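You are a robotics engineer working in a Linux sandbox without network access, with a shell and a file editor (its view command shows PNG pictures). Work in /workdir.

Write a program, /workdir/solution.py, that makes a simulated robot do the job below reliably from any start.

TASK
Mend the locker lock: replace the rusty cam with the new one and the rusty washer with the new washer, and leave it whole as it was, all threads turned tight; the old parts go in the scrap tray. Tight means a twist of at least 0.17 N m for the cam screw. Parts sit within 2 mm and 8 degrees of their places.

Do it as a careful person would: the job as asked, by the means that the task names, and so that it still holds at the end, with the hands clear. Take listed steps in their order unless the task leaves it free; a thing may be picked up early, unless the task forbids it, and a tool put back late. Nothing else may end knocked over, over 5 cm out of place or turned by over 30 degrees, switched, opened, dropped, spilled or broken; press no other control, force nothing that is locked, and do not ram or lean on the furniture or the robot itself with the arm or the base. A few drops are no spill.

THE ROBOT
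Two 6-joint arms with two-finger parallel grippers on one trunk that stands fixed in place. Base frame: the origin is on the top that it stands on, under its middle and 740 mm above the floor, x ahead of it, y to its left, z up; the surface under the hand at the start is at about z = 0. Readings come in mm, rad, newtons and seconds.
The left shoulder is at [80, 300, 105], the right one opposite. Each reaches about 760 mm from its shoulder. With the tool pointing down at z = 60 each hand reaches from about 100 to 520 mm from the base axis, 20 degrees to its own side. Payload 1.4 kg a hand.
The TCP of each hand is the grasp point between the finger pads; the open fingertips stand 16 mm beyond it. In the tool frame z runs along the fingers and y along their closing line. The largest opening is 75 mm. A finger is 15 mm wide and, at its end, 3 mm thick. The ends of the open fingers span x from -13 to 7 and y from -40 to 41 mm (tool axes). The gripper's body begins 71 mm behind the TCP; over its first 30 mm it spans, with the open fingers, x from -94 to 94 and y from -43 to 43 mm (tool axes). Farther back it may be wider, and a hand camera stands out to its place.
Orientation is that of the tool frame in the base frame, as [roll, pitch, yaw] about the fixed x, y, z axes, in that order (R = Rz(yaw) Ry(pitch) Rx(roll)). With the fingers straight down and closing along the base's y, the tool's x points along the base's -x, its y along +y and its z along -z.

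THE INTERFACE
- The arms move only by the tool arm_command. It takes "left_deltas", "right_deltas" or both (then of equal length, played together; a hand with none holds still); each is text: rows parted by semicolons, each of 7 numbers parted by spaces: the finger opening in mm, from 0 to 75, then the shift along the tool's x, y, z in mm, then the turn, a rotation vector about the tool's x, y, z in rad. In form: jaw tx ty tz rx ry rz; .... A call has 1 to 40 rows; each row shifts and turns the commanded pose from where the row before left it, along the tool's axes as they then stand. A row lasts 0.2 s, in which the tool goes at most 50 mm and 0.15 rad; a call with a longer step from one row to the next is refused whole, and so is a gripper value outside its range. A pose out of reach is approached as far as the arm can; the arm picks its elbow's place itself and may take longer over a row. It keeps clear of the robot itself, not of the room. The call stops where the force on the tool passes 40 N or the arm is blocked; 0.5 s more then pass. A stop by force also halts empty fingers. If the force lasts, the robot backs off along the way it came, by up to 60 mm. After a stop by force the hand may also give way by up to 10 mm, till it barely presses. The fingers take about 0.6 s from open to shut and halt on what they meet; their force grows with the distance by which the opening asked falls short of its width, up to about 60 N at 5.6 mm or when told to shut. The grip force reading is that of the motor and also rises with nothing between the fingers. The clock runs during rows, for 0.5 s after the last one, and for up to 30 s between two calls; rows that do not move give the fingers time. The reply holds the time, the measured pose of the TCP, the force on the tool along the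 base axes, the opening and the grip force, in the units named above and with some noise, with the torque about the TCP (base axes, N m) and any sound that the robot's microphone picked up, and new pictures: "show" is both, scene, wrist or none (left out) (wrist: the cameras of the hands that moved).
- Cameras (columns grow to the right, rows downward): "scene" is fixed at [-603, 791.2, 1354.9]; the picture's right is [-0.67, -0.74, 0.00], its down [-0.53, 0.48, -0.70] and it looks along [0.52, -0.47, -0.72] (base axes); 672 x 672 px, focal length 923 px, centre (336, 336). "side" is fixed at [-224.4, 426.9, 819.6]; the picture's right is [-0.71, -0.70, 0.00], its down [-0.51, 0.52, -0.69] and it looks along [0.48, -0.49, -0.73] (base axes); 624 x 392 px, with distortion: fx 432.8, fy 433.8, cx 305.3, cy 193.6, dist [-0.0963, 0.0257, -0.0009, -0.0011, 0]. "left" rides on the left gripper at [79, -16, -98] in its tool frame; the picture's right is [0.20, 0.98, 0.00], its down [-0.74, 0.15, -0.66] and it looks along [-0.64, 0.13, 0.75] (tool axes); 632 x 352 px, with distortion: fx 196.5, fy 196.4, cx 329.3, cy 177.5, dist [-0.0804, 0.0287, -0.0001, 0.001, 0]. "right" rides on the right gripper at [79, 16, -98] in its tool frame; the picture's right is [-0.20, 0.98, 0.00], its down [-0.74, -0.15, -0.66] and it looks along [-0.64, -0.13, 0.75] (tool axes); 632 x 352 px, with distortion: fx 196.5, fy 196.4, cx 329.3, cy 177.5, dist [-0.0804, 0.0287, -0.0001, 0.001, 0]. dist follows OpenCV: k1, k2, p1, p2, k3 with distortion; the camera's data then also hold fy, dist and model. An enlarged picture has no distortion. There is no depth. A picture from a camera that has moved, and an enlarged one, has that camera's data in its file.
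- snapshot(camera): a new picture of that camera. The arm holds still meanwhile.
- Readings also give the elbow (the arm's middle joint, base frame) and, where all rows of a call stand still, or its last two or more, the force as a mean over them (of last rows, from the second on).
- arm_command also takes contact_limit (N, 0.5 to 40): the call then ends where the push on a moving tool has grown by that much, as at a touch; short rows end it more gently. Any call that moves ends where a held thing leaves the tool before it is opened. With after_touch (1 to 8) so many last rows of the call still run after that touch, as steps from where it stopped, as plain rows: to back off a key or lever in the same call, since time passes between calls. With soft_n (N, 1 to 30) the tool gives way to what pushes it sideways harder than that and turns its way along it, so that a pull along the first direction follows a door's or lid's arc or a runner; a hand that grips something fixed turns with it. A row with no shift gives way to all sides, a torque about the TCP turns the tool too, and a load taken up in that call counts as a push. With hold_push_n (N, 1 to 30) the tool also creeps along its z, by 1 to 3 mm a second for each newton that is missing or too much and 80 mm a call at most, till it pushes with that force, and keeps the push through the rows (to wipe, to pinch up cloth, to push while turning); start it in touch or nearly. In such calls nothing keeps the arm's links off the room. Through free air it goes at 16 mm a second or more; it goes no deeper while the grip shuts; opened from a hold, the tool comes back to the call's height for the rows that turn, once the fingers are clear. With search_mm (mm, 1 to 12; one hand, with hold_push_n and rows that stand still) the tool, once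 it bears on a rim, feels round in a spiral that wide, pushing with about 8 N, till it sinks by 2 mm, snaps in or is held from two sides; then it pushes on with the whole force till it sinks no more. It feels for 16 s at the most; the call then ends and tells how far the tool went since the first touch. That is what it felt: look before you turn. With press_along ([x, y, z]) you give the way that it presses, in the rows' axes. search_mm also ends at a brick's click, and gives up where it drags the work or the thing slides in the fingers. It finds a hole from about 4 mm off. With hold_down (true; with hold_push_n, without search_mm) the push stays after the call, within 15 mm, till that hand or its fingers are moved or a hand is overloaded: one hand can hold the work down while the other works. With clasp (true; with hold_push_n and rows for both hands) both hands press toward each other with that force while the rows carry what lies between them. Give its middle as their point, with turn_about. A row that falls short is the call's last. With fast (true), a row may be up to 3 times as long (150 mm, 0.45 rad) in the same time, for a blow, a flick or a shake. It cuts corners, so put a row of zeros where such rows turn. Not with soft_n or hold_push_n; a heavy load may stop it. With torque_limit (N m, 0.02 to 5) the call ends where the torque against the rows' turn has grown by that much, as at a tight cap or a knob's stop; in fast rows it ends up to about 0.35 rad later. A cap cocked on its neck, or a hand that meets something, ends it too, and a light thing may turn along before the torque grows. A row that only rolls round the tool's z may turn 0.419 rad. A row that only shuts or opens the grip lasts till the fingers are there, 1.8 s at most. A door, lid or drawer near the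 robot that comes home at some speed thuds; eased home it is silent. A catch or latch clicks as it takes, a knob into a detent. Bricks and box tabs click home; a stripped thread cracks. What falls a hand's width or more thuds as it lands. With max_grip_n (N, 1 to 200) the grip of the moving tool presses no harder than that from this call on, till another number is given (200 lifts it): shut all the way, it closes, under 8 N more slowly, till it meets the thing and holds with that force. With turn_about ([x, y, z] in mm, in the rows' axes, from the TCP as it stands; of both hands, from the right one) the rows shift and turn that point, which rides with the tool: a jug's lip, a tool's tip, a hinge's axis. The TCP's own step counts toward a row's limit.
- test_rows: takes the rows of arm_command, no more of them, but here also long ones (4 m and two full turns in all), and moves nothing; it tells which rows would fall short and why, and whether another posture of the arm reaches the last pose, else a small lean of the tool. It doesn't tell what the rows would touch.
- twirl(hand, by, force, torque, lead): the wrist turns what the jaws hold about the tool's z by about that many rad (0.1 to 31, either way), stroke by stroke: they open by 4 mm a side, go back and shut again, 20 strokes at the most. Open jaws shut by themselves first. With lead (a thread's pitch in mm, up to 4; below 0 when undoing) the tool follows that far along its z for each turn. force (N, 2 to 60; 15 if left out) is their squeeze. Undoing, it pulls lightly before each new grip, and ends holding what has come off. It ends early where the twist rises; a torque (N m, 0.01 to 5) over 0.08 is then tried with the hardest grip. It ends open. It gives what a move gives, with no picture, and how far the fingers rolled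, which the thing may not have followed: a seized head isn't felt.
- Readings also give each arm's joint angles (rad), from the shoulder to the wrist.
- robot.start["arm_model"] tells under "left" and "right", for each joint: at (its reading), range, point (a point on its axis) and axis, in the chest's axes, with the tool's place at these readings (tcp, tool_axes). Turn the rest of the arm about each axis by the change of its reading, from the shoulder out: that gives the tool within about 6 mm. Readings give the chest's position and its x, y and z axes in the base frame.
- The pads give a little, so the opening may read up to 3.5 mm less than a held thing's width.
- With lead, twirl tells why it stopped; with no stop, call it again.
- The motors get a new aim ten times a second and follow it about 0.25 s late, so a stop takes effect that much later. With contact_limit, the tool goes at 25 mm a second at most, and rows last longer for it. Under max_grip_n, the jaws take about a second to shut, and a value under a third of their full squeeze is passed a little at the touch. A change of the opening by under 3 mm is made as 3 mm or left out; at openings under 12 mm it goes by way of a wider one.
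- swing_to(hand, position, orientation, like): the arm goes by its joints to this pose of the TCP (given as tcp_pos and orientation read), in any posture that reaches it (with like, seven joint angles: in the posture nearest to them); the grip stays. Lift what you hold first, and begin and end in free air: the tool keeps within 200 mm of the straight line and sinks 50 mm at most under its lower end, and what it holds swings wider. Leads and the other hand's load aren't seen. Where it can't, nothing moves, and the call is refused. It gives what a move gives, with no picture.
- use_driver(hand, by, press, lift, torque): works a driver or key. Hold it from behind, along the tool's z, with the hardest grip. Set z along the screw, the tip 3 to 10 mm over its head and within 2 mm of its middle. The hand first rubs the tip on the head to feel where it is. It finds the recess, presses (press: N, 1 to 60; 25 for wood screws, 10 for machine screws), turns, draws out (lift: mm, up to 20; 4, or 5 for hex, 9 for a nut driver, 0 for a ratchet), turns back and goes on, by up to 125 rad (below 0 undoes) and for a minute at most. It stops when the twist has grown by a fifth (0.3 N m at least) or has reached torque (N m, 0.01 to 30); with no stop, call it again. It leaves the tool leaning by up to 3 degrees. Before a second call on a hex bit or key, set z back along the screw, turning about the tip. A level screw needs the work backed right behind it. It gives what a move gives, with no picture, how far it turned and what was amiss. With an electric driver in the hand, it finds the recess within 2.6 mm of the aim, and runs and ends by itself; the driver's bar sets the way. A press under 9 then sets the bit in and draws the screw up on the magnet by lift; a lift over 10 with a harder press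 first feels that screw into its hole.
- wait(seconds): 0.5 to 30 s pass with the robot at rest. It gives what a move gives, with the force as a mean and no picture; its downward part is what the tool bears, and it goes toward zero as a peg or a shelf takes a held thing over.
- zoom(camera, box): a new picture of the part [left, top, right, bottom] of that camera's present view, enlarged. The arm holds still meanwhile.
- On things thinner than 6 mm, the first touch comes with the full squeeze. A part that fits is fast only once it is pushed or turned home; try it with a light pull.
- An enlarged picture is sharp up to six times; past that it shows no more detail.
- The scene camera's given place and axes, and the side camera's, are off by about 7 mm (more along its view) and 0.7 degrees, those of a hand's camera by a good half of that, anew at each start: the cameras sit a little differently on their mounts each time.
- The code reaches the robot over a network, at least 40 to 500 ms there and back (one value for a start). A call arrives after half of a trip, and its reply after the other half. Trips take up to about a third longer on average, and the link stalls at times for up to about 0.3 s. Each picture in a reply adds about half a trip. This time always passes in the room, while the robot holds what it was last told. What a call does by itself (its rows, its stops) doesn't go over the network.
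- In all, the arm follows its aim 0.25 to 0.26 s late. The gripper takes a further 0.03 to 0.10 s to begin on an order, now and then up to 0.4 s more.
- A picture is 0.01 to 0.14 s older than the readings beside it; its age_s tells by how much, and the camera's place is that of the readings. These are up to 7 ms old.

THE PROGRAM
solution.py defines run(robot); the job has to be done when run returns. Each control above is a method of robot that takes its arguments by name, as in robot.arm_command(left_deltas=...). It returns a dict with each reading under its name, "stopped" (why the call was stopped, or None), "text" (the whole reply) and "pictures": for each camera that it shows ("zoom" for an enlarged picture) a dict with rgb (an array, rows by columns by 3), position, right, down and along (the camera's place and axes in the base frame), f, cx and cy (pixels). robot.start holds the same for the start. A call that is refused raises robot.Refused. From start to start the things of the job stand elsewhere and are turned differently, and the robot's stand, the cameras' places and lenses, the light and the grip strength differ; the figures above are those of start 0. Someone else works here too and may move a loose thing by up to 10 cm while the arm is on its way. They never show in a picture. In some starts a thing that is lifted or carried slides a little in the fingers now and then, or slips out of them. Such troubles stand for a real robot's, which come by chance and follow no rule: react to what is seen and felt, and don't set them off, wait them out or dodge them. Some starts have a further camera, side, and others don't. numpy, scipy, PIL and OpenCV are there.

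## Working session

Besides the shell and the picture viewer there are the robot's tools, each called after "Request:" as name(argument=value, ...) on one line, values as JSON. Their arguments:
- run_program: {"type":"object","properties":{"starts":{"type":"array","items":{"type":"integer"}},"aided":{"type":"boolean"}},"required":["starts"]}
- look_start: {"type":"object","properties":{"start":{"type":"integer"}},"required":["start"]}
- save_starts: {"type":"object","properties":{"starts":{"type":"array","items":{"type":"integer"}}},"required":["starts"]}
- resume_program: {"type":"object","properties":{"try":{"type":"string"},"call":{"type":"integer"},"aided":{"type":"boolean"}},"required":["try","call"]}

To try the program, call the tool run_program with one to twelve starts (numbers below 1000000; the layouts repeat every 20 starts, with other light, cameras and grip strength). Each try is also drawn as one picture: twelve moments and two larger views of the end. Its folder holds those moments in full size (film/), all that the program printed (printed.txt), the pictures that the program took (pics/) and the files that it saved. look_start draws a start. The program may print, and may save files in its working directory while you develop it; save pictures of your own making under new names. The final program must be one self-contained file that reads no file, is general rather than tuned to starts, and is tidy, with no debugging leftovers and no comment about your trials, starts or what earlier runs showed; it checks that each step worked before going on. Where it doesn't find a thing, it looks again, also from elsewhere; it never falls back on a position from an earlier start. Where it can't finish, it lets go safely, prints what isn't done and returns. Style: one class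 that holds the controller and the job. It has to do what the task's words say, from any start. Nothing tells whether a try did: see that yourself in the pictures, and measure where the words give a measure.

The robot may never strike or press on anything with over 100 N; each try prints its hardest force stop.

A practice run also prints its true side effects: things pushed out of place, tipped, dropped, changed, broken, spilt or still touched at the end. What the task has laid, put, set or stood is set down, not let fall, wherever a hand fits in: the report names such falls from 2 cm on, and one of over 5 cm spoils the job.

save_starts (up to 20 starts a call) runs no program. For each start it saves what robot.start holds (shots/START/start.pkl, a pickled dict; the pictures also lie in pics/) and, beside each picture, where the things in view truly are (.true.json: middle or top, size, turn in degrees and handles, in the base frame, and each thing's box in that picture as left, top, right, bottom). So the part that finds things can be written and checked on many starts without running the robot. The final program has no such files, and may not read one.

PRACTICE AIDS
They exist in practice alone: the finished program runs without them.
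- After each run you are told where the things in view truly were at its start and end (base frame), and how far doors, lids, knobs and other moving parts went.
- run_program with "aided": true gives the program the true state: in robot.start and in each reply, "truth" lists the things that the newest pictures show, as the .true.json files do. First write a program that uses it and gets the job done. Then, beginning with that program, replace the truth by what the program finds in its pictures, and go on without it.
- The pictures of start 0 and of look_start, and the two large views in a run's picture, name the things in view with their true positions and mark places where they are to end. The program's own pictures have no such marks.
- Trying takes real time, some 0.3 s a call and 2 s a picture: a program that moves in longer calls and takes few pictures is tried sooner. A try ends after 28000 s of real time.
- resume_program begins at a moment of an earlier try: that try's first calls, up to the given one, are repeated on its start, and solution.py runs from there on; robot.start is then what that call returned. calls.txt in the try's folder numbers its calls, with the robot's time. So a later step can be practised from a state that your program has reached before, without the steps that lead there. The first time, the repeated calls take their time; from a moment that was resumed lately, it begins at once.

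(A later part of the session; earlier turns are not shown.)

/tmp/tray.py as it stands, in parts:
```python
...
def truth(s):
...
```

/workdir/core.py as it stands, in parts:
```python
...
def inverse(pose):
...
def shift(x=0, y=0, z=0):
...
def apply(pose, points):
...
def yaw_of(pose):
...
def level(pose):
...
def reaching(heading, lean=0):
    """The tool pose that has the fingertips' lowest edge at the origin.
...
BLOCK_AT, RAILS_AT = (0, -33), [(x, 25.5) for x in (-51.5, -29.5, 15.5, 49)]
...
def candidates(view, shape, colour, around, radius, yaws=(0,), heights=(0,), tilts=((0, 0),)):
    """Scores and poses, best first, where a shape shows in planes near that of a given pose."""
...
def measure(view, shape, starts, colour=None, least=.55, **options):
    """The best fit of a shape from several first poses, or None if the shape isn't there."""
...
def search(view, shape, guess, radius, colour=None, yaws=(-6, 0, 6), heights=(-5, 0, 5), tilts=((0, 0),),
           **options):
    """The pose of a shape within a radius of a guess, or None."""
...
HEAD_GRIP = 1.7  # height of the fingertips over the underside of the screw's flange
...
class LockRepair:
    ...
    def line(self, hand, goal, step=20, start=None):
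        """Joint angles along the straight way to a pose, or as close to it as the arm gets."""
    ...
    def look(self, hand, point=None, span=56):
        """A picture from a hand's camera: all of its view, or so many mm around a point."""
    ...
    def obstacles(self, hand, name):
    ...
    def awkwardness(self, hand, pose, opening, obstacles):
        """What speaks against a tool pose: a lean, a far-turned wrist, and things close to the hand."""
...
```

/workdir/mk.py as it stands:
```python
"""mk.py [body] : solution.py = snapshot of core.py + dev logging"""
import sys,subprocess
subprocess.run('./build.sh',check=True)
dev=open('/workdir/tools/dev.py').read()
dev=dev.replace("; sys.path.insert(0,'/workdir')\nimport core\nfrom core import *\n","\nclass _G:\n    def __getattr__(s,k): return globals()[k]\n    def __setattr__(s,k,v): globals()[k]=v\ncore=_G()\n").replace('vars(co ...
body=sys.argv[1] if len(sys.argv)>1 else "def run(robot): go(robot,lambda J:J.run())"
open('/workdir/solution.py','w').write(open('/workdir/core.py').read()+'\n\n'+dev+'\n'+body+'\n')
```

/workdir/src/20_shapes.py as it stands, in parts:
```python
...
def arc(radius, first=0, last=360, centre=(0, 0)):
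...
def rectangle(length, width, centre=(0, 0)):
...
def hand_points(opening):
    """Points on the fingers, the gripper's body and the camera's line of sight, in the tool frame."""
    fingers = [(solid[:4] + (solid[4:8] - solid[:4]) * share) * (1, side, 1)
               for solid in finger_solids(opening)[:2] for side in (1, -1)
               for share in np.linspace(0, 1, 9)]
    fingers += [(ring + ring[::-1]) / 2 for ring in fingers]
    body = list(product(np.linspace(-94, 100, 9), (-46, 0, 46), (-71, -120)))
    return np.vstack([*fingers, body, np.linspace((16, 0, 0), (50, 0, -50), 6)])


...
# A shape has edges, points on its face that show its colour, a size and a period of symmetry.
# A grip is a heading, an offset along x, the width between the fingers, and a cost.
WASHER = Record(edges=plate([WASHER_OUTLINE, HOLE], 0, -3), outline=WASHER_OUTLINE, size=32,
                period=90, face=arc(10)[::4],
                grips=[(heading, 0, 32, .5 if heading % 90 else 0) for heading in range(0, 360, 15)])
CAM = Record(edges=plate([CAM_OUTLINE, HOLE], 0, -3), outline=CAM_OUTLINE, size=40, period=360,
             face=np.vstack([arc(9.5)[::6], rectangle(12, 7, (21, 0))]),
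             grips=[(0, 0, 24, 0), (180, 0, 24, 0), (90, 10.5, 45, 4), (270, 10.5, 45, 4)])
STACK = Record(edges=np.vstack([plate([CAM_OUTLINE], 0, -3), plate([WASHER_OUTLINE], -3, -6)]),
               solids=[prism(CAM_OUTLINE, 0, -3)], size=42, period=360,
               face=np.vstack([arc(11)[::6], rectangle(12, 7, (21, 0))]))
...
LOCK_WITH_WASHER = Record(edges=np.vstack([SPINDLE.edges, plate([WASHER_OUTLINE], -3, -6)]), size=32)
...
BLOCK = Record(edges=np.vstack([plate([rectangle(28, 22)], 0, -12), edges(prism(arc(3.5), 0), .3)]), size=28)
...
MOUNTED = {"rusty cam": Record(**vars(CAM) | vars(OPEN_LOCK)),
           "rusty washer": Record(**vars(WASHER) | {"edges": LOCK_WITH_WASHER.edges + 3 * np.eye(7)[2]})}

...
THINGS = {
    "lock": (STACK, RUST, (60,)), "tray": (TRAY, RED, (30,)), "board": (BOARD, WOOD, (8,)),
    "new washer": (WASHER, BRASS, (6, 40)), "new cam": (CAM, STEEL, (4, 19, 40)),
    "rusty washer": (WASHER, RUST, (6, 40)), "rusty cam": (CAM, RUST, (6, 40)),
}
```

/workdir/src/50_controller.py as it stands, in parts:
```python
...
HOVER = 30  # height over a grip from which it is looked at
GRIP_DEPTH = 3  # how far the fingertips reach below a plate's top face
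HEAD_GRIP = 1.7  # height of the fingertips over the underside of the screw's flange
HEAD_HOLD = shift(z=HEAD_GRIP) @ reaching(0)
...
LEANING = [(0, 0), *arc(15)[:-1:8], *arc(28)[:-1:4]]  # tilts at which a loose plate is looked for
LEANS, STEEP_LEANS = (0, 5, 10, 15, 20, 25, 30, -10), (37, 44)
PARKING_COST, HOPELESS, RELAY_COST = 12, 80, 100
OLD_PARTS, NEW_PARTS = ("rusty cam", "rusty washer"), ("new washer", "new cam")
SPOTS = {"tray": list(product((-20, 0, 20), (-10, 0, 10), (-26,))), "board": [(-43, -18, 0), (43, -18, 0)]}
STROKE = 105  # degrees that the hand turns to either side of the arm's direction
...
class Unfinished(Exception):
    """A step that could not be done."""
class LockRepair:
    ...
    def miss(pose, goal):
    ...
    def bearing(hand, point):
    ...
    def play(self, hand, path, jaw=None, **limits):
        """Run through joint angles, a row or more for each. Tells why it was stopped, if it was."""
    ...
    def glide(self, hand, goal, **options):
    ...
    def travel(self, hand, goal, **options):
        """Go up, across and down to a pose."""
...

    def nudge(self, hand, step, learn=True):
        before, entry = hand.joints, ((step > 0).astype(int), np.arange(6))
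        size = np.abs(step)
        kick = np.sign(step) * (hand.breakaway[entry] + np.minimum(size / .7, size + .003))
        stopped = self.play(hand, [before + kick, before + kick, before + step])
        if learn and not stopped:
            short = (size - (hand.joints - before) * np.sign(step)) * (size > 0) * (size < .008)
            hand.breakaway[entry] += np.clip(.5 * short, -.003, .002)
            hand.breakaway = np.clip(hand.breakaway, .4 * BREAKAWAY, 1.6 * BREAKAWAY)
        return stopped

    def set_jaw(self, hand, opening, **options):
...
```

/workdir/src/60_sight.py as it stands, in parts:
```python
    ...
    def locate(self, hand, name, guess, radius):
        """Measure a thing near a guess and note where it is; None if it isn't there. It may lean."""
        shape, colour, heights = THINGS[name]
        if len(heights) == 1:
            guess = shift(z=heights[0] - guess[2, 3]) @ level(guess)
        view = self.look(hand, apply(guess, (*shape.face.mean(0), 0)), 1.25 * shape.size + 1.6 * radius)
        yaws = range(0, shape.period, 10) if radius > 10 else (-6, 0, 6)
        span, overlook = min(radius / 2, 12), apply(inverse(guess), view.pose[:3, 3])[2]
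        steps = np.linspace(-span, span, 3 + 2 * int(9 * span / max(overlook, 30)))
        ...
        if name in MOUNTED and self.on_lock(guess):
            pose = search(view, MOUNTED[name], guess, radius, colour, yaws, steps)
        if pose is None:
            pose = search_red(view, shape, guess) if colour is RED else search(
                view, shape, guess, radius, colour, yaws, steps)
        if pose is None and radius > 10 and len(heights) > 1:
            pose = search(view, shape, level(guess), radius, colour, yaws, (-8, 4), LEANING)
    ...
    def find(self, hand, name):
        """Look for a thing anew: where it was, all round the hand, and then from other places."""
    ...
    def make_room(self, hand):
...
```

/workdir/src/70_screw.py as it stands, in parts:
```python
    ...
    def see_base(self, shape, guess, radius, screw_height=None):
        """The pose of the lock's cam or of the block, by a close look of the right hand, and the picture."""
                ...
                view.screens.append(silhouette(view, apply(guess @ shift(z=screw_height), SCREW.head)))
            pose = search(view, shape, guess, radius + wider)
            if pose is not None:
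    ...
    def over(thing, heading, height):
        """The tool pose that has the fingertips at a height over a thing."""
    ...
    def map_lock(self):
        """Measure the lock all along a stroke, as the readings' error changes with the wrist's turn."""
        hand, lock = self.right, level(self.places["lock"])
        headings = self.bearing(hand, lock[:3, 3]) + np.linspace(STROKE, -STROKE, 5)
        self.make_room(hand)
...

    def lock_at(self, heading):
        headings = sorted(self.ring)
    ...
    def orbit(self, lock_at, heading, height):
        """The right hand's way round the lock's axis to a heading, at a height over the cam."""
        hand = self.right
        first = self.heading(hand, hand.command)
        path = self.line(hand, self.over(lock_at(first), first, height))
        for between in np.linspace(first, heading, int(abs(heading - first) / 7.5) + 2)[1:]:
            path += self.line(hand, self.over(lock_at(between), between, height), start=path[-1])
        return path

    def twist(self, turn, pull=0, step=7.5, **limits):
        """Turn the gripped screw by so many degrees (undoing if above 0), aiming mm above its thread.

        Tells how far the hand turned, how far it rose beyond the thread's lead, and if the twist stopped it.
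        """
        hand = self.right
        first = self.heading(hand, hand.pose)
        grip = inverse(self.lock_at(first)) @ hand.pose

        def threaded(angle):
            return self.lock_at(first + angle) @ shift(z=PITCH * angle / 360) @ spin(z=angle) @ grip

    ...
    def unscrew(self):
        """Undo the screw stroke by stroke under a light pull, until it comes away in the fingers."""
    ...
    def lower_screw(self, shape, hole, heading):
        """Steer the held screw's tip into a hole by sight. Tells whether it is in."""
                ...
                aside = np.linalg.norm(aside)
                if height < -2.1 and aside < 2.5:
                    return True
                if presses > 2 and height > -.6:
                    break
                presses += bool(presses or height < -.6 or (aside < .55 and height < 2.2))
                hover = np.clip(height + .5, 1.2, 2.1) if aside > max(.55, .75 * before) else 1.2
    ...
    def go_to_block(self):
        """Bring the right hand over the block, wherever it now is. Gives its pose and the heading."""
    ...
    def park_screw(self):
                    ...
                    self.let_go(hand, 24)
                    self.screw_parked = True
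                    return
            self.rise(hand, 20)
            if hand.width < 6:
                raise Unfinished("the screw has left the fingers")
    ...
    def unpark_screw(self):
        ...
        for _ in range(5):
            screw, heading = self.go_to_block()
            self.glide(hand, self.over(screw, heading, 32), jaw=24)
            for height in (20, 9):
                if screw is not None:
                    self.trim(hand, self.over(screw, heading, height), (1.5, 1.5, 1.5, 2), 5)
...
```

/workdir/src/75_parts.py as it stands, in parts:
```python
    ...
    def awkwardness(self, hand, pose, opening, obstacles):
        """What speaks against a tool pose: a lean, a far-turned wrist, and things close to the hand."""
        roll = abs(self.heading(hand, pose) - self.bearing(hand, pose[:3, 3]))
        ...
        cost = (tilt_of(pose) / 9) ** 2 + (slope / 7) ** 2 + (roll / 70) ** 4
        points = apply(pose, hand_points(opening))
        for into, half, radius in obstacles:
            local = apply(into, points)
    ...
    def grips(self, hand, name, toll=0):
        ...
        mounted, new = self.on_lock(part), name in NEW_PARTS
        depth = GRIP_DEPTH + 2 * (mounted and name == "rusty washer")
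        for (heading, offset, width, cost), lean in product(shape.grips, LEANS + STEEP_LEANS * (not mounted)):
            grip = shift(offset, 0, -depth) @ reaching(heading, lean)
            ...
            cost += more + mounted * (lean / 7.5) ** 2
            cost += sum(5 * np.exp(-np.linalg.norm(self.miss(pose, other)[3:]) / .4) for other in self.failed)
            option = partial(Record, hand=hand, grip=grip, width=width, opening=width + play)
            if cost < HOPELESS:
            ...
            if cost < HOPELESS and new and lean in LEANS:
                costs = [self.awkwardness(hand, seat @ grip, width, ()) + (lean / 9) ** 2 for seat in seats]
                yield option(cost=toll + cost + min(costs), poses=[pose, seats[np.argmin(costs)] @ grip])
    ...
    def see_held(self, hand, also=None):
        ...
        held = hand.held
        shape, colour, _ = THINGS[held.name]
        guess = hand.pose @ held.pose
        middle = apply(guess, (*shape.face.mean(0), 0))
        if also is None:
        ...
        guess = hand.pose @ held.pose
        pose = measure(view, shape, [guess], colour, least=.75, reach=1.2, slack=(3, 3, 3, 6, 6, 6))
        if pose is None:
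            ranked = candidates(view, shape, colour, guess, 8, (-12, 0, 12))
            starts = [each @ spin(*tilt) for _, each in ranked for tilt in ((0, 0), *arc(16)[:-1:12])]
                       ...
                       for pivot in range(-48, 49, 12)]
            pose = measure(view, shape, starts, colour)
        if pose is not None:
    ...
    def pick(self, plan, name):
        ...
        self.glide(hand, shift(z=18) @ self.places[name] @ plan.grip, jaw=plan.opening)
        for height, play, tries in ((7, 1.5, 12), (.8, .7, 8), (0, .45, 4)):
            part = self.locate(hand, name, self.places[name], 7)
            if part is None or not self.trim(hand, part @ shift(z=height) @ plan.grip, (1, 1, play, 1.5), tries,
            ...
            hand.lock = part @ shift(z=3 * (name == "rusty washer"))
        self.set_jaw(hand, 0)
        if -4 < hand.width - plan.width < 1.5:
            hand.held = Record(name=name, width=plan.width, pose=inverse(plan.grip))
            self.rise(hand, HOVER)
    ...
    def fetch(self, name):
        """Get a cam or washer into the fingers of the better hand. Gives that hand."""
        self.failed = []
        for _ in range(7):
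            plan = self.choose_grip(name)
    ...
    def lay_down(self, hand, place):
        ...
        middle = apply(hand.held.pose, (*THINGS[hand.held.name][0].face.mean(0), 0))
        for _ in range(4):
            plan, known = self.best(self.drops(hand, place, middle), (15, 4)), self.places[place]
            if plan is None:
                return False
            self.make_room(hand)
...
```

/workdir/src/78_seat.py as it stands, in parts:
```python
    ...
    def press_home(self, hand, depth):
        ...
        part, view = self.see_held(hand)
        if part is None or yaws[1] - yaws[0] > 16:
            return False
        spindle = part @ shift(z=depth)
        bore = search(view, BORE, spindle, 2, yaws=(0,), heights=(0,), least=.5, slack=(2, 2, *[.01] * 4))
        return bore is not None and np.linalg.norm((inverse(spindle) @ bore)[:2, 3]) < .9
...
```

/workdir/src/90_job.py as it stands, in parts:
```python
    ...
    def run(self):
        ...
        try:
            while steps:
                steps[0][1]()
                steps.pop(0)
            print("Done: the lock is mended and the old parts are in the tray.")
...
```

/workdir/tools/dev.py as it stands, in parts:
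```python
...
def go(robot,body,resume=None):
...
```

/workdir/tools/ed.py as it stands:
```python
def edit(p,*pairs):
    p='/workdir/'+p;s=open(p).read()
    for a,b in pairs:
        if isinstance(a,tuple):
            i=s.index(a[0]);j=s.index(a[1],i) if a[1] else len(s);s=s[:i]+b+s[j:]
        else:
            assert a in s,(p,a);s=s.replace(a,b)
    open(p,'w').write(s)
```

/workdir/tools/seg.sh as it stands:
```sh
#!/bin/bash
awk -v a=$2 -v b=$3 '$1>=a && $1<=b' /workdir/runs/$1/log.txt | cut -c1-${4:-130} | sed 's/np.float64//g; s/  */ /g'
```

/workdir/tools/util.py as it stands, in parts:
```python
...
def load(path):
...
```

```bash
cd /workdir && cat /tmp/plan.py; for d in runs/048_* runs/049_*; do echo -n "${d##*start}: "; grep -a "fit ? " $d/log.txt | awk '$1>100{printf "%s%s ", $5, ($4=="OK"?"":"x")}'; echo; done
```

```text
import sys,json,pickle,time; sys.path[:0]=['/workdir','/workdir/tools']
from core import *
from multiprocessing import Pool
def one(s):
    L={}
    for c in ('scene','side','left','right'):
        try:
            for t in json.load(open(f'/workdir/shots/{s}/pics/000_{c}.true.json'))['things']: L[t['name']]=t
        except FileNotFoundError: pass
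    n=[0]
    def tr(**k): n[0]+=1;return {'text':'ok'}
    J=LockRepair(Record(start=pickle.load(open(f'/workdir/shots/{s}/start.pkl','rb')),test_rows=tr))
    P=lambda n,dy,z:shift(*L[n]['centre'][:2],z)@spin(z=L[n]['yaw']+dy)
    lock=shift(*(L['cam screw']['centre'][:2] if 'cam screw' in L else (300,-90)),60)@spin(z=90)
    J.places={'lock':lock,'rusty cam':lock,'rusty washer':lock@shift(z=-3),'tray':P('red scrap tray',0,30),'board':P('spares board',180,8),'new cam':P('new cam',180,19)@shift(-10.5),'new washer':P('new washer',0,L['new washer']['centre'][2]+1.5)}
    if s==7: J.places['new washer']=shift(*J.places['new washer'][:3,3])@spin(y=-17)
    o=f'{s:2d}';t=time.process_time();J.right.held=True;J.right.lock=lock
    for nm in ('rusty cam','rusty washer','new washer','new cam'):
        p=J.choose_grip(nm)
        o+=f" | {p.hand.name[0]}{p.cost:4.0f} h{wrap(yaw_of(p.grip)+180)%360:3.0f} l{tilt_of(p.grip):2.0f}{'n' if p.opening-p.width<9 else ' '} s{p.slack:2d}"
        if p.hand is J.right: J.right.held=None
        p.hand.lock=lock
    hb=J.plan_block()
    return o+f' {time.process_time()-t:.0f}s n{n[0]} block {hb and round(hb)}'
if __name__=='__main__':
    for o in Pool(2).map(one,range(20)): print(o)
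40: 0.85 0.75 0.69 0.74 0.63 0.64 
42: 0.86 0.80 0.77 0.86 0.77 0.78 
43: 0.85 0.88 0.84 0.89 0.85 0.84 
45: 0.80 0.77 0.77 0.78 0.89 0.83 0.82 0.91 0.84 0.78 0.78 
47: 0.85 0.76 0.74 0.81 0.70 0.68 
53: 0.88 0.89 0.88 0.81 0.68 0.67 
56: 0.76 0.73 0.73 0.49x 0.55x 0.53x 0.46x 0.51x 0.56 0.52x 0.55 0.52x 0.53x 0.55x 0.55x 0.52x 0.52x 0.56 0.52x 0.52x 0.52x 0.51x 0.45x 0.53x 0.53x 0.54x 0.54x 0.53x 0.53x 0.54x 0.53x 0.46x 0.41x 
58: 0.77 0.77 0.77 0.83 0.73 0.71 0.86 0.84 0.82 0.82 
63: 0.80 0.77 0.75 0.75 0.84 0.80 0.79 0.75 
66: 0.94 0.95 0.93 0.93 0.92 0.91 0.88 0.86 0.86 
67: 0.87 0.79 0.74 0.77 0.84 0.74 0.74 0.76 
68: 0.78 0.78 0.79 0.78 0.81 0.64 0.63 0.64 
73: 0.88 0.78 0.78 0.78 0.85 0.72 0.70 0.72 
76: 0.93 0.94 0.93 0.92 0.86 0.76 0.77 0.77 
78: 
79: 0.83 0.81 0.78 0.77 0.61 0.58 0.50x 0.58 0.56 0.54x 0.56 0.59 0.51x 0.50x 0.83 0.77 0.70 0.71 0.71 
```

```bash
cd /workdir && tools/seg.sh 048_start43 148 156 110; echo; tools/seg.sh 048_start47 154 161 110; echo; tools/seg.sh 048_start58 180 187 110; echo; tools/seg.sh 048_start56 183 187 110; python3 /tmp/depth.py 049
```

```text
149 pick ['.', 'rusty cam'] -> True w 22.1 9.1 t 292.1
151 fit TRAY OK 0.55 0.44 [296.33 333. 30. ] yaw 112.0 [0. 0.]
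153 STOP stopped in row 4 (left hand): the held thing left the tool; the commanded pose is now the measured on

155 fit TRAY OK 0.61 0.41 [303.38 303.82 30. ] yaw 122.0 [0. 0.]
158 STOP stopped in row 1 (left hand): the held thing left the tool; the commanded pose is now the measured on
161 let_go ['left', 34] -> w 34.0 8.9 t 351.6
161 lay_down ['left', 'tray'] -> True w 34.0 8.9 t 351.6

182 trim True 12 [ 0.6 1.2 -9.7] -> [ 0.31 1.11 -0.28] [-1.8 -0.9 0.3]
184 STOP stopped in row 4 (left hand): the held thing left the tool; the commanded pose is now the measured on

184 trim True 3 [ 1.2 1.8 -5. ] -> [ 0.14 -0.45 1.13] [ 0.6 -0.2 0.3]
185 fit BLOCK OK 0.82 0.54 [215.57 -54.73 21.8 ] yaw 73.3 [-0.2 0.9]
185 tip [-0.3 0.2 2. ]
186 STOP stopped in row 3 (right hand): the held thing left the tool; the commanded pose is now the measured o
187 trim True 2 [ 0.3 -0.1 -1.5] -> [-0.44 -1.98 -1.43] [0.4 0. 0.2]
63 164 l rusty cam h180 l10 True ['-12.8(2.4)', '-4.5(0.2)', '3.4(1.7)'] -> []
63 188 l rusty washer h180 l5 True ['-8.6(1.2)', '-4.0(1.0)', '3.8(0.6)'] -> []
63 212 l new washer h270 l10 True ['-14.4(2.0)', '-3.7(0.7)', '2.2(2.1)'] -> ['2.9(1.9)', '2.7(1.8)', '2.8(1.8)']
63 268 l new cam h180 l10 False ['-14.0(0.4)', '-4.6(1.4)', '2.6(0.7)'] -> ['-82.7(5.3)', '-43.1(9.0)', '-36.3(10.5)']
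63 293 l new cam h270 l5 False ['-13.7(13.2)', '-4.9(11.0)', '-0.0(10.5)'] -> ['-85.3(10.4)', '-42.1(10.0)', '-36.4(11.8)']
63 318 l new cam h270 l5 True ['-12.7(13.8)', '-3.5(10.3)', '1.5(10.3)'] -> ['2.5(11.1)', '2.3(11.0)', '2.3(11.0)']
66 174 r rusty cam h0 l0 True ['-13.8(1.2)', '-3.6(1.0)', '1.8(0.8)'] -> []
66 199 r rusty washer h270 l0 True ['-11.7(0.8)', '-1.8(0.7)', '4.2(0.5)'] -> []
66 226 r new washer h30 l10 False ['-39.7(15.9)', '-14.2(8.0)'] -> ['-88.4(35.9)', '-39.4(18.7)', '-14.1(8.3)']
66 246 r new washer h30 l10 False ['-88.4(35.9)', '-39.4(18.7)', '-14.1(8.3)'] -> ['-88.1(36.1)', '-40.0(19.2)', '-14.2(5.1)']
66 274 r new washer h45 l10 True ['-14.2(5.1)', '-4.0(2.1)', '0.9(2.3)'] -> ['2.7(0.4)', '2.6(0.5)', '2.8(0.4)']
66 320 r new cam h0 l0 True ['-14.7(1.4)', '-3.7(0.9)', '2.1(2.0)'] -> ['3.3(0.6)', '3.2(0.7)', '2.9(0.9)']
67 160 l rusty cam h180 l15 True ['-9.2(0.8)', '-2.7(1.5)', '2.0(1.2)'] -> []
67 185 l rusty washer h180 l15 True ['-6.9(0.1)', '-1.4(0.3)', '4.4(0.2)'] -> []
67 207 l new washer h150 l44 False ['-22.6(9.4)', '-13.0(2.4)'] -> ['-73.0(117.6)']
67 237 l new washer h150 l44 False ['-73.0(117.6)', '-33.5(13.8)'] -> ['-68.2(133.0)']
67 269 l new washer h135 l44 False ['-42.1(14.8)', '-11.5(4.6)', '-2.4(1.3)'] -> ['-59.6(96.0)']
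67 312 l new washer h135 l37 True ['-11.5(3.1)', '-3.4(2.0)', '3.6(2.0)'] -> ['-100.6(30.5)']
67 352 l new washer h120 l15 True ['-13.6(2.6)', '-3.8(2.3)', '2.8(2.1)'] -> ['2.7(2.2)', '2.7(2.1)', '2.7(2.1)']
67 414 l new cam h180 l15 True ['-14.3(2.5)', '-3.4(1.8)', '3.3(1.0)'] -> ['4.1(1.0)', '4.3(1.3)', '4.3(1.2)']
67 690 l new cam h180 l15 True ['-13.6(2.2)', '-2.8(1.9)', '2.6(1.4)'] -> ['2.6(1.9)', '2.6(1.8)']
68 156 l rusty cam h180 l20 True ['-8.4(3.1)', '-5.1(4.2)', '2.9(3.2)'] -> []
68 189 l rusty washer h195 l15 True ['-12.7(5.1)', '-1.0(3.1)', '2.9(4.7)'] -> []
68 236 r new washer h345 l10 False ['-42.8(16.1)'] -> ['-99.7(60.1)', '-42.1(4.3)', '-14.5(2.9)']
68 265 r new washer h90 l10 True ['-14.5(2.9)', '-4.5(2.9)', '1.6(2.6)'] -> ['2.8(0.8)', '2.7(0.9)', '2.7(0.9)']
68 294 l new cam h180 l20 False ['-3.4(6.1)', '-3.4(6.1)', '-3.6(6.4)'] -> ['-83.9(288.4)', '-31.4(5.1)', '-18.1(6.4)']
68 315 r new cam h0 l0 True ['-12.8(1.5)', '-4.7(1.6)', '2.7(0.7)'] -> ['3.0(0.5)', '2.9(0.4)', '3.0(0.5)']
73 188 r rusty cam h0 l0 True ['-13.3(3.3)', '-3.5(1.0)', '2.3(1.5)'] -> []
73 221 r rusty washer h270 l0 True ['-11.8(1.9)', '-0.7(0.7)', '4.9(0.6)'] -> []
73 355 r new washer h15 l10 True ['-13.6(3.6)', '-4.7(2.3)', '2.3(2.8)'] -> ['2.5(2.4)', '2.4(2.5)', '2.4(2.4)']
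73 395 r new cam h0 l0 True ['-12.7(2.9)', '-5.0(0.8)', '2.6(1.0)'] -> ['3.6(0.5)', '3.3(0.2)', '3.3(0.2)']
76 167 r rusty cam h0 l0 True ['-13.6(1.7)', '-4.2(0.8)', '1.8(0.9)'] -> []
76 194 r rusty washer h0 l0 True ['-11.6(2.8)', '-0.7(1.4)', '4.2(1.2)'] -> []
76 222 r new washer h60 l0 True ['-12.2(1.5)', '-4.6(1.1)', '2.2(0.7)'] -> ['2.7(0.2)', '2.5(0.4)', '2.8(0.3)']
76 261 r new cam h0 l0 True ['-12.4(2.0)', '-3.5(0.6)', '2.1(0.6)'] -> ['3.0(1.0)', '2.8(0.9)']
79 140 l rusty cam h180 l15 False ['-11.1(3.7)', '-5.1(3.4)', '1.6(4.1)'] -> ['-58.7(12.0)', '-36.0(11.8)', '-33.3(8.1)']
79 146 l rusty cam h180 l15 False ['-58.7(12.0)', '-36.0(11.8)'] -> ['-33.3(8.1)', '-19.6(11.0)', '-38.4(9.4)']
79 152 l rusty cam h180 l10 False ['-33.3(8.1)', '-19.6(11.0)'] -> ['-38.4(9.4)', '-55.3(5.2)']
79 158 l rusty cam h90 l10 False ['-38.4(9.4)', '-55.3(5.2)'] -> ['-44.9(226.4)', '-34.6(34.9)', '-9.7(13.1)']
79 187 l rusty cam h270 l30 True ['-9.7(13.1)', '-2.6(12.5)', '2.4(11.8)'] -> []
79 214 l rusty washer h210 l10 True ['-9.4(4.1)', '-0.6(2.7)', '4.3(2.5)'] -> []
79 238 l new washer h345 l25 True ['-10.1(6.6)', '-3.2(5.0)', '1.9(4.3)'] -> ['2.3(3.3)', '2.6(3.7)']
79 484 l new cam h180 l15 False ['2.9(5.5)', '-33.7(15.4)', '-11.9(4.9)'] -> ['-81.0(7.3)', '-40.8(2.1)', '-13.1(4.0)']
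79 503 l new cam h180 l15 False ['-81.0(7.3)', '-40.8(2.1)', '-13.1(4.0)'] -> ['-79.3(6.9)']
```

```bash
cd /workdir && cp -r src /tmp/src_049 && cat > /tmp/e1.py <<'E'
import sys; sys.path.insert(0,'/workdir/tools')
from ed import edit
edit('src/20_shapes.py',
("""    return np.vstack([*fingers, body, np.linspace((16, 0, 0), (50, 0, -50), 6)])""",
"""    sight = [np.linspace((20, side, 0), (54, side, -50), 6) for side in (-12, 0, 12)]
    return np.vstack([*fingers, body, *sight])"""),
("""                period=90, face=arc(10)[::4],
""","""                period=90, face=arc(10)[::4], depth=2.9,
"""),
("""             face=np.vstack([arc(9.5)[::6], rectangle(12, 7, (21, 0))]),
             grips""","""             face=np.vstack([arc(9.5)[::6], rectangle(12, 7, (21, 0))]), depth=2.5,
             grips"""),
("""# A grip is a heading, an offset along x, the width between the fingers, and a cost.
""","""# A grip is a heading, an offset along x, the width between the fingers, and a cost. The fingertips
# reach below a plate's top face by its depth.
"""),
("""{"edges": LOCK_WITH_WASHER.edges + 3 * np.eye(7)[2]})}""","""{"edges": LOCK_WITH_WASHER.edges + 3 * np.eye(7)[2],
                                                   "depth": 4.5})}"""))
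edit('src/50_controller.py',
("""GRIP_DEPTH = 3  # how far the fingertips reach below a plate's top face
""",""),
("""LEANS, STEEP_LEANS = (0, 5, 10, 15, 20, 25, 30, -10), (37, 44)
PARKING_COST, HOPELESS, RELAY_COST = 12, 80, 100
""","""LEANS, STEEP_LEANS = (0, 5, 10, 15, 20, 25, 30, -10), (37, 44)
PARKING_COST, RELAY_COST, HOPELESS = 12, 60, 80
LIGHT_GRIP, FULL_GRIP = 20, 200
"""),
("""        if learn and not stopped:
            short = (size - (hand.joints - before) * np.sign(step)) * (size > 0) * (size < .008)
            hand.breakaway[entry] += np.clip(.5 * short, -.003, .002)
""","""        if not stopped:
            short = (size - (hand.joints - before) * np.sign(step)) * (size > 0)
            short = np.where(learn & (size < .008), short, np.minimum(short + .003, 0))
            hand.breakaway[entry] += np.clip(.5 * short, -.008, .002)
"""),
("""    def nudge(self, hand, step, learn=True):
""","""    def nudge(self, hand, step, learn=True):
        \"\"\"Kick joints by a step and their friction. An overshoot always corrects what is known of that.\"\"\"
"""))
edit('src/60_sight.py',
("""        yaws = range(0, shape.period, 10) if radius > 10 else (-6, 0, 6)
""","""        anew = radius > 10
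        yaws, colour = (range(0, shape.period, 10), colour) if anew else ((-6, 0, 6), None)
"""),
("""            pose = search(view, MOUNTED[name], guess, radius, colour, yaws, steps)
""","""            pose = search(view, MOUNTED[name], guess, radius, colour, yaws, steps, least=.55 + .11 * anew)
"""),
("if pose is None and radius > 10 and len(heights) > 1:","if pose is None and anew and len(heights) > 1:"))
edit('src/70_screw.py',
(("        hand, lock = self.right, level(self.places[\"lock\"])\n        headings","    def lock_at"),
'''        hand = self.right
        for _ in range(3):
            lock, self.ring = level(self.places["lock"]), {}
            headings = self.bearing(hand, lock[:3, 3]) + np.linspace(STROKE, -STROKE, 5)
            self.make_room(hand)
            self.travel(hand, self.over(lock, headings[0], 50), jaw=50)
            lock = self.locate(hand, "lock", lock, 40)
            for heading in headings:
                if lock is not None:
                    self.play(hand, self.orbit(lambda _: lock, heading, 22))
                    lock = self.ring[heading] = self.see_base(STACK, lock, 12)[0]
            if lock is not None:
                self.places["lock"] = hand.lock = self.ring[headings[2]]
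                return
            self.find(hand, "lock")
        raise Unfinished("the lock isn't to be seen from close by")

'''),
("""        self.set_jaw(hand, 0)
        if 7.5""","""        self.set_jaw(hand, 0, max_grip_n=FULL_GRIP)
        if 7.5"""),
("""                if height < -2.1 and aside < 2.5:
                    return True
                if presses > 2 and height > -.6:
                    break
""","""                if aside < 2.5 and height < (-2.1 if presses < 5 else -1):
                    return True
                if presses > (2 if height > -.6 else 4):
                    break
"""),
("""        for _ in range(4):
            if self.lower_screw(BLOCK, *self.go_to_block()):
""","""        for _ in range(4):
            block, heading = self.go_to_block()
            if self.lower_screw(BLOCK, block, heading):
"""),
("""                    self.screw_parked = True
                    return
""","""                    self.screw_parked = True
                    return
            self.failed.append(self.over(block, heading, 0))
"""),
("""            screw, heading = self.go_to_block()
            self.glide(hand, self.over(screw, heading, 32), jaw=24)
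""","""            screw, heading = self.go_to_block()
            self.failed.append(self.over(screw, heading, 0))
            self.glide(hand, self.over(screw, heading, 32), jaw=24)
"""))
edit('src/75_parts.py',
('''        """What speaks against a tool pose: a lean, a far-turned wrist, and things close to the hand."""''',
 '''        """What speaks against a tool pose: a lean, a far-turned wrist, things close by, a failed try."""'''),
("""        points = apply(pose, hand_points(opening))
""","""        for other in self.failed:
            way = self.miss(pose, other)
            cost += 6 * np.exp(-np.linalg.norm(way[3:]) / .4 - (np.linalg.norm(way[:3]) / 60) ** 2)
        points = apply(pose, hand_points(opening))
"""),
("""        depth = GRIP_DEPTH + 2 * (mounted and name == "rusty washer")
""","""        depth = (MOUNTED[name] if mounted and not new else shape).depth
"""),
("""            cost += sum(5 * np.exp(-np.linalg.norm(self.miss(pose, other)[3:]) / .4) for other in self.failed)
""",""),
("""+ (lean / 9) ** 2 for seat in seats]""","""+ 3 * (lean / 15) ** 4 for seat in seats]"""),
("""        shape, colour, _ = THINGS[held.name]
        guess = hand.pose @ held.pose
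""","""        shape, guess = THINGS[held.name][0], hand.pose @ held.pose
"""),
("measure(view, shape, [guess], colour, least=.75","measure(view, shape, [guess], least=.75"),
("candidates(view, shape, colour, guess, 8, (-12, 0, 12))","candidates(view, shape, None, guess, 8, (-12, 0, 12))"),
("pose = measure(view, shape, starts, colour)","pose = measure(view, shape, starts)"),
("((7, 1.5, 12), (.8, .7, 8), (0, .45, 4)):\n","((7, 1.5, 12), (.8, .7, 8), (0, .45, 7)):\n            if height == 0:\n                self.set_jaw(hand, plan.width + 5)\n"),
("""        self.set_jaw(hand, 0)
        if -4 < hand.width - plan.width < 1.5:
""","""        self.set_jaw(hand, 0, max_grip_n=LIGHT_GRIP)
        if -4 < hand.width - plan.width < 1.5:
            self.set_jaw(hand, 0, max_grip_n=FULL_GRIP)
"""),
("""        self.failed = []
        for _ in range(7):""","""        for _ in range(7):"""))
edit('src/78_seat.py',
("yaws[1] - yaws[0] > 16","yaws[1] - yaws[0] > 19"),
("""        spindle = part @ shift(z=depth)
""","""        tips = apply(inverse(hand.held.pose), [(-4.2, 0, 16), (7, 0, 16)])[:, 2].min()
        spindle = part @ shift(z=depth or min(0, tips + 3))
"""))
edit('src/90_job.py',
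("""            while steps:
                steps[0][1]()""","""            while steps:
                self.failed = []
                steps[0][1]()"""))
E
python3 /tmp/e1.py && ./build.sh && cp /tmp/src_049/* /tmp/ 2>/dev/null; time python3 /tmp/plan.py
```

```text
 0 | l  11 h180 l15  s15 | l  12 h180 l15  s15 | l  11 h  0 l15  s15 | l  17 h180 l15  s15 10s n2 block 61
 1 | l  11 h180 l15  s15 | l  11 h180 l15  s15 | l  17 h255 l15  s15 | l  17 h180 l15  s15 10s n0 block 5
 2 | r  21 h  0 l 0  s15 | r   9 h  0 l 0  s15 | r   2 h270 l 0  s15 | r  10 h  0 l 0  s15 11s n1 block 81
 3 | l   7 h180 l10  s15 | l   8 h180 l10  s15 | l   7 h 60 l10  s15 | l  12 h180 l10  s15 4s n0 block None
 4 | r  18 h  0 l 0  s15 | r   6 h  0 l 0  s15 | r   4 h150 l 0  s15 | r  10 h  0 l 0  s15 7s n2 block 87
 5 | r  18 h  0 l 0  s15 | r   6 h  0 l 0  s15 | r  20 h 90 l 0  s15 | r  10 h  0 l 0  s15 6s n1 block 116
 6 | r  19 h  0 l 0  s15 | r   7 h  0 l 0  s15 | r  40 h 75 l 5  s15 | r  11 h  0 l 0  s15 7s n2 block 118
 7 | l  11 h180 l15  s15 | l  11 h180 l15  s15 | l  84 h180 l37  s15 | l  17 h180 l15  s15 12s n7 block 83
 8 | l  16 h180 l20  s15 | l  15 h210 l15  s15 | r  21 h 45 l10n s15 | r  10 h  0 l 0  s15 13s n5 block 69
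 9 | l  11 h180 l15  s15 | l  11 h180 l15  s15 | l  12 h 45 l15  s15 | l  17 h180 l15  s15 15s n1 block -44
10 | l   8 h180 l10  s15 | l   8 h180 l10  s15 | l   6 h225 l10  s15 | l  11 h180 l10  s15 13s n1 block 163
11 | l  11 h180 l15  s15 | l  12 h180 l15  s15 | l  27 h210 l15  s15 | l  17 h180 l15  s15 14s n7 block 111
12 | l  11 h180 l15  s15 | l  12 h180 l15  s15 | l  13 h 75 l15  s15 | l  17 h180 l15  s15 12s n1 block -32
13 | r  18 h  0 l 0  s15 | r   6 h  0 l 0  s15 | r  25 h 15 l10n s15 | r  10 h  0 l 0  s15 7s n7 block 145
14 | l  11 h180 l15  s15 | l  11 h180 l15  s15 | l  18 h180 l15  s15 | l  17 h180 l15  s15 12s n7 block 66
15 | r  18 h  0 l 0  s15 | r   6 h  0 l 0  s15 | r   7 h180 l 0n s15 | r  10 h  0 l 0  s15 8s n2 block 97
16 | r  19 h  0 l 0  s15 | r   7 h  0 l 0  s15 | r  14 h 60 l 0n s15 | r  10 h  0 l 0  s15 8s n2 block 73
17 | l   7 h180 l10  s15 | l   8 h180 l10  s15 | l  27 h330 l10  s15 | l  12 h270 l 5  s15 12s n0 block 169
18 | l  23 h180 l25  s15 | l  19 h195 l20  s15 | r  30 h 45 l 0  s15 | r   9 h  0 l 0  s15 13s n2 block 60
19 | l  11 h180 l15  s15 | l  11 h180 l15  s15 | l  52 h 75 l15  s15 | l  17 h180 l15  s15 12s n1 block 123
real	1m45.083s
user	3m24.997s
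sys	0m0.130s
```

```bash
cd /workdir && tools/seg.sh 049_start73 146 171 110 | grep -a "BOARD\|BLOCK\|lower"; tools/seg.sh 049_start73 436 452 110; python3 tools/show.py runs/049_start73 440 446 2 400; cat > /tmp/b.py <<'E'
import sys,pickle; sys.path[:0]=['/workdir']
from core import *
for nm in ('unscrew','fit_new_new_cam'):
    d=pickle.load(open(f'/workdir/runs/049_start73/{nm}.pkl','rb'));d.pop('n')
    J=LockRepair.__new__(LockRepair);J.__dict__.update(d);J.failed=[]
    hand, block = J.right, level(J.places["board"] @ shift(*BLOCK_AT, 12))
    ob=J.obstacles(hand,'screw');print(block[:3,3].round(1),J.right.lock[:3,3].round(1),yaw_of(J.right.lock))
    print([(round(h),round(J.awkwardness(hand,J.over(block,h,HEAD_GRIP),24,ob),1)) for h in J.bearing(hand, block[:3, 3]) + np.arange(-105, 106, 15)])
E
python3 /tmp/b.py
```

```text
152 fit BOARD OK 0.87 0.58 [ 176.85 -159.28 7.81] yaw 54.7 [ 3.9 -0.7]
154 fit BLOCK OK 0.89 0.63 [ 206.03 -179.35 20.73] yaw 54.6 [ 3.9 -1. ]
156 fit BLOCK OK 0.91 0.50 [ 207.46 -179.42 20.46] yaw 54.3 [ 3.8 -0.8]
159 fit BLOCK OK 0.88 0.50 [ 206.97 -179.74 20.64] yaw 54.5 [ 3.8 -0.8]
161 fit BLOCK OK 0.94 0.32 [ 207.13 -180.07 20.94] yaw 54.4 [ 3.9 -0.8]
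163 fit BLOCK OK 0.94 0.32 [ 207.26 -180.06 21.06] yaw 54.3 [ 3.8 -0.9]
165 fit BLOCK OK 0.89 0.43 [ 207.04 -180.31 20.77] yaw 54.3 [ 3.9 -0.8]
167 fit BLOCK OK 0.94 0.31 [ 207.35 -180.02 20.87] yaw 54.4 [ 3.8 -0.8]
167 lower_screw ['.', '.', (71.51)] -> True w 60.0 9.1 t 319.9
438 fit BOARD OK 0.82 0.65 [ 176.77 -160.05 5.55] yaw 54.8 [3.8 0.1]
441 trim True 2 [ -0.1 0.7 -12.4] -> [ 0.11 -0.1 0.96] [ 1. -1.1 -0.3]
442 fit BLOCK OK 0.56 0.42 [ 207.16 -179.26 17.66] yaw 54.4 [ 4. -0.4]
442 fit SCREW OK 0.72 0.62 [ 205.27 -179.56 17.82] yaw 54.4 [ 4. -0.4]
442 screw height 0.03 []
443 trim True 1 [ 0.4 0. -8.1] -> [0.91 0.56 0.59] [ 2. -1.9 0.2]
444 fit BLOCK NO 0.49 0.37 [ 208.26 -179.56 17.73] yaw 54.1 [ 3.9 -0.5]
445 fit BLOCK NO 0.30 0.70 [ 209.37 -193.75 9.19] yaw 63.8 [1.1 3.4]
446 fit BLOCK NO 0.34 0.70 [ 208.65 -193.29 7.74] yaw 56.6 [ 3.4 -0.9]
446 screw height 0 []
449 fit BOARD OK 0.82 0.69 [ 177.01 -159.68 5.55] yaw 54.6 [3.8 0.2]
[ 200.1 -176.    19. ] [ 297.5 -190.7   60.3] 90.72238860199326
[(-63, np.float64(94.1)), (-48, np.float64(104.6)), (-33, np.float64(96.0)), (-18, np.float64(71.6)), (-3, np.float64(61.7)), (12, np.float64(69.9)), (27, np.float64(110.2)), (42, np.float64(87.0)), (57, np.float64(66.6)), (72, np.float64(47.2)), (87, np.float64(60.1)), (102, np.float64(68.0)), (117, np.float64(69.7)), (132, np.float64(71.8)), (147, np.float64(82.8))]
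[ 207.  -179.8   17.2] [ 297.5 -190.7   60.3] 90.72238860199326
[(-66, np.float64(166.9)), (-51, np.float64(164.6)), (-36, np.float64(139.0)), (-21, np.float64(88.1)), (-6, np.float64(100.8)), (9, np.float64(105.9)), (24, np.float64(155.4)), (39, np.float64(151.4)), (54, np.float64(145.3)), (69, np.float64(106.3)), (84, np.float64(128.7)), (99, np.float64(128.4)), (114, np.float64(124.6)), (129, np.float64(92.5)), (144, np.float64(85.2))]
```

View /workdir/pics/a.png

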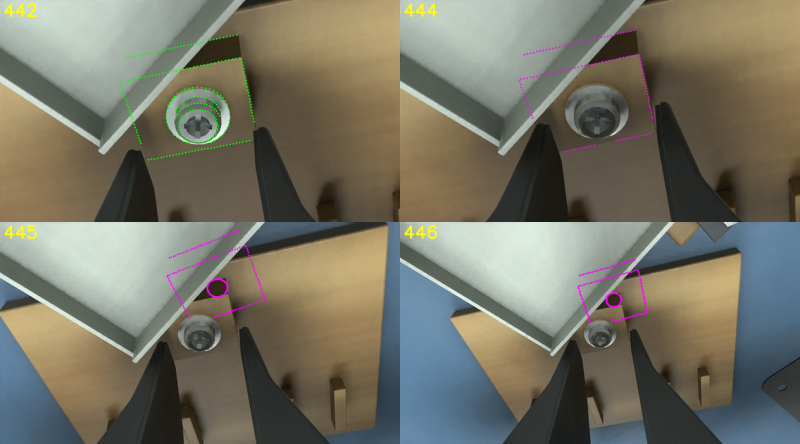

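```bash
cd /workdir && tools/seg.sh 049_start73 446 500 110 | grep -a "BLOCK\|SCREW" | awk '{printf "%s:%s:%s:%s ",$1,$3,$5,$6}'; echo; cat runs/04[2-9]*/log.txt | grep -a "fit STACK\|fit BLOCK" | awk '{b=int($5*10); k=$3" "b; c[k]++} END{for(k in c) print k,c[k]}' | sort | tr '\n' ';'; echo; cat /tmp/seg79 2>/dev/null; tools/seg.sh 049_start79 503 520 130; ls runs/049_start79/film runs/049_start79/pics | tail -22 | tr '\n' ' '
```

```text
446:BLOCK:0.34:0.70 455:BLOCK:0.59:0.43 455:SCREW:0.72:0.62 457:BLOCK:0.46:0.39 458:BLOCK:0.43:0.36 459:BLOCK:0.42:0.36 466:BLOCK:0.56:0.44 466:SCREW:0.70:0.62 468:BLOCK:0.43:0.36 469:BLOCK:0.40:0.36 470:BLOCK:0.44:0.36 477:BLOCK:0.55:0.43 477:SCREW:0.70:0.62 479:BLOCK:0.48:0.40 480:BLOCK:0.34:0.34 481:BLOCK:0.48:0.34 488:BLOCK:0.57:0.45 488:SCREW:0.70:0.62 490:BLOCK:0.46:0.39 491:BLOCK:0.40:0.36 492:BLOCK:0.43:0.35 
BLOCK 0 4;BLOCK 1 20;BLOCK 2 12;BLOCK 3 39;BLOCK 4 52;BLOCK 5 27;BLOCK 6 41;BLOCK 7 57;BLOCK 8 173;BLOCK 9 48;STACK 4 3;STACK 5 6;STACK 6 4;STACK 7 71;STACK 8 324;STACK 9 198;
503 trim False 12 [-2.2 -2.3 -9.1] -> [-1.03 1.51 -4.68] [ 0.6 -0. -0.1]
503 pick ['.', 'new cam'] -> False w 38.5 9.1 t 752.6
505 fit CAM OK 0.93 0.59 [195.4 56.75 22.37] yaw 124.0 [-3. -1.1]
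505 find ['left', 'new cam'] -> w 38.5 9.1 t 754.2
505 plan right cost 21.3 h0 l0 open 38 slack 15
507 STOP stopped in row 12 (right hand): the held thing left the tool; the commanded pose is now the measured one
511 fit BOARD OK 0.92 0.59 [219.25 56.89 10.31] yaw 119.4 [-0.4 -1. ]
513 lower_screw ['.', '.', (121.91)] -> False w 38.5 0.0 t 774.9
518 withdraw [] -> w 48.6 23.9 t 786.0
510_zoom.json 510_zoom.png 516_zoom.json 516_zoom.png 517_zoom.json 517_zoom.png 519_zoom.json 519_zoom.png 533_zoom.json 533_zoom.png 535_zoom.json 535_zoom.png 536_zoom.json 536_zoom.png 538_zoom.json 538_zoom.png 553_zoom.json 553_zoom.png 559_zoom.json 559_zoom.png 561_zoom.json 561_zoom.png 
```

```bash
cd /workdir && python3 - <<'E'
import sys; sys.path.insert(0,'/workdir/tools')
from ed import edit
edit('src/70_screw.py',("pose = search(view, shape, guess, radius + wider)","pose = search(view, shape, guess, radius + wider, least=.55 if wider or shape is STACK else .4)"))
E
grep -a "MARK unscrew" runs/049_start79/log.txt; sed -n 119,124p runs/049_start79/calls.txt
cat > /tmp/body.py <<'E'
def body(J):
    h=J.right;out=[]
    J.travel(h,shift(340,-230,130)@reaching(10))
    J.play(h,J.line(h,shift(20,-30,0)@h.command),jaw=30);J.robot.wait(seconds=2)
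    for hd,z,sp in ((10,130,200),(10,100,130),(70,100,130),(-60,100,130)):
        J.travel(h,shift(345,-240,z)@reaching(hd),jaw=60)
        v=J.look(h,np.array([345,-240,36.]),sp);t=J.robot.truth.get('cam screw');print(t);out.append((v.image,v.pose,v.focal,v.centre,t))
    c=np.array(t['centre'])
    for hd,ln,z in ((10,0,40),(70,0,30),(-60,0,30),(10,33,20),(-60,-33,20),(70,33,10)):
        J.travel(h,shift(*c)@shift(z=z)@reaching(hd,ln),jaw=40)
        v=J.look(h,c,45);out.append((v.image,v.pose,v.focal,v.centre,J.robot.truth.get('cam screw')))
    pickle.dump(out,open('views.pkl','wb'))
def run(robot): go(robot,body,'/workdir/runs/049_start79/unscrew.pkl')
E
python3 mk.py "$(cat /tmp/body.py)"
```

```text
121 MARK unscrew 253.3
119 245.8 s arm_command
120 246.8 s arm_command
121 253.3 s arm_command
122 261.9 s arm_command
123 267.4 s arm_command
124 267.5 s zoom
```

Request:
resume_program(try="049_start79", call=121, aided=true)

```text
start 79: the program ran to its end; ended at 305 s after 23 calls; force stops 0; side effects: none; picture: runs/050_start79/film.png
truly, at the start (base frame, mm): new washer middle [194.0, -96.0, 2.0], turned -67.0 degrees; new cam middle [183.0, 70.0, 18.0], turned -58.0 degrees; cam screw middle [300.0, -90.0, 57.0], turned -90.0 degrees; rusty cam middle [300.0, -79.0, 58.0], turned -90.0 degrees; rusty washer middle [300.0, -90.0, 55.0], turned -90.0 degrees; scrap tray top [273.0, 267.0, 4.0], turned -101.0 degrees; red scrap tray middle [273.0, 267.0, 15.0], turned -101.0 degrees; leaflet middle [594.0, -134.0, 133.0], turned -99.0 degrees; cross screwdriver middle [343.0, 36.0, 15.0], turned -94.0 degrees; spares board middle [223.0, 54.0, 10.0], turned -58.0 degrees
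truly, at the end (base frame, mm): new washer middle [194.0, -96.0, 2.0], turned -67.0 degrees; new cam middle [183.0, 70.0, 18.0], turned -58.0 degrees; cam screw middle [340.0, -230.0, 39.0], turned -101.0 degrees; rusty cam middle [300.0, -80.0, 59.0], turned -90.0 degrees; rusty washer middle [300.0, -90.0, 56.0], turned -90.0 degrees; scrap tray top [273.0, 267.0, 4.0], turned -101.0 degrees; red scrap tray middle [273.0, 267.0, 15.0], turned -101.0 degrees; leaflet middle [594.0, -134.0, 133.0], turned -99.0 degrees; cross screwdriver middle [343.0, 36.0, 15.0], turned -94.0 degrees; spares board middle [223.0, 54.0, 10.0], turned -58.0 degrees
{'name': 'cam screw', 'centre': [340.0, -230.0, 39.0], 'size': [15.0, 15.0, 15.0], 'yaw': -101.0, 'tilt': 0, 'foot_top_z': [32.0, 47.0]}
{'name': 'cam screw', 'centre': [340.0, -230.0, 39.0], 'size': [15.0, 15.0, 15.0], 'yaw': -101.0, 'tilt': 0, 'foot_top_z': [32.0, 47.0]}
{'name': 'cam screw', 'centre': [340.0, -230.0, 39.0], 'size': [15.0, 15.0, 15.0], 'yaw': -101.0, 'tilt': 0, 'foot_top_z': [32.0, 47.0]}
{'name': 'cam screw', 'centre': [340.0, -230.0, 39.0], 'size': [15.0, 15.0, 15.0], 'yaw': -101.0, 'tilt': 0, 'foot_top_z': [32.0, 47.0]}
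```

```bash
cd /workdir && cat > /tmp/v.py <<'E'
import sys,pickle,cv2,numpy as np
V=pickle.load(open(f'/workdir/runs/{sys.argv[1]}/views.pkl','rb'))
T=[cv2.resize(v[0].astype(np.uint8)[...,::-1],(400,223),interpolation=cv2.INTER_AREA) for v in V]
T+=[T[0]*0]*(-len(T)%3)
cv2.imwrite('/workdir/pics/a.png',np.vstack([np.hstack(T[i:i+3]) for i in range(0,len(T),3)]))
print(V[0][0].shape,[v[4] and (v[4]['tilt'],v[4]['centre']) for v in V][-2:])
E
python3 /tmp/v.py 050_start79
```

```text
(351, 632, 3) [(0, [340.0, -230.0, 39.0]), (0, [340.0, -230.0, 39.0])]
```

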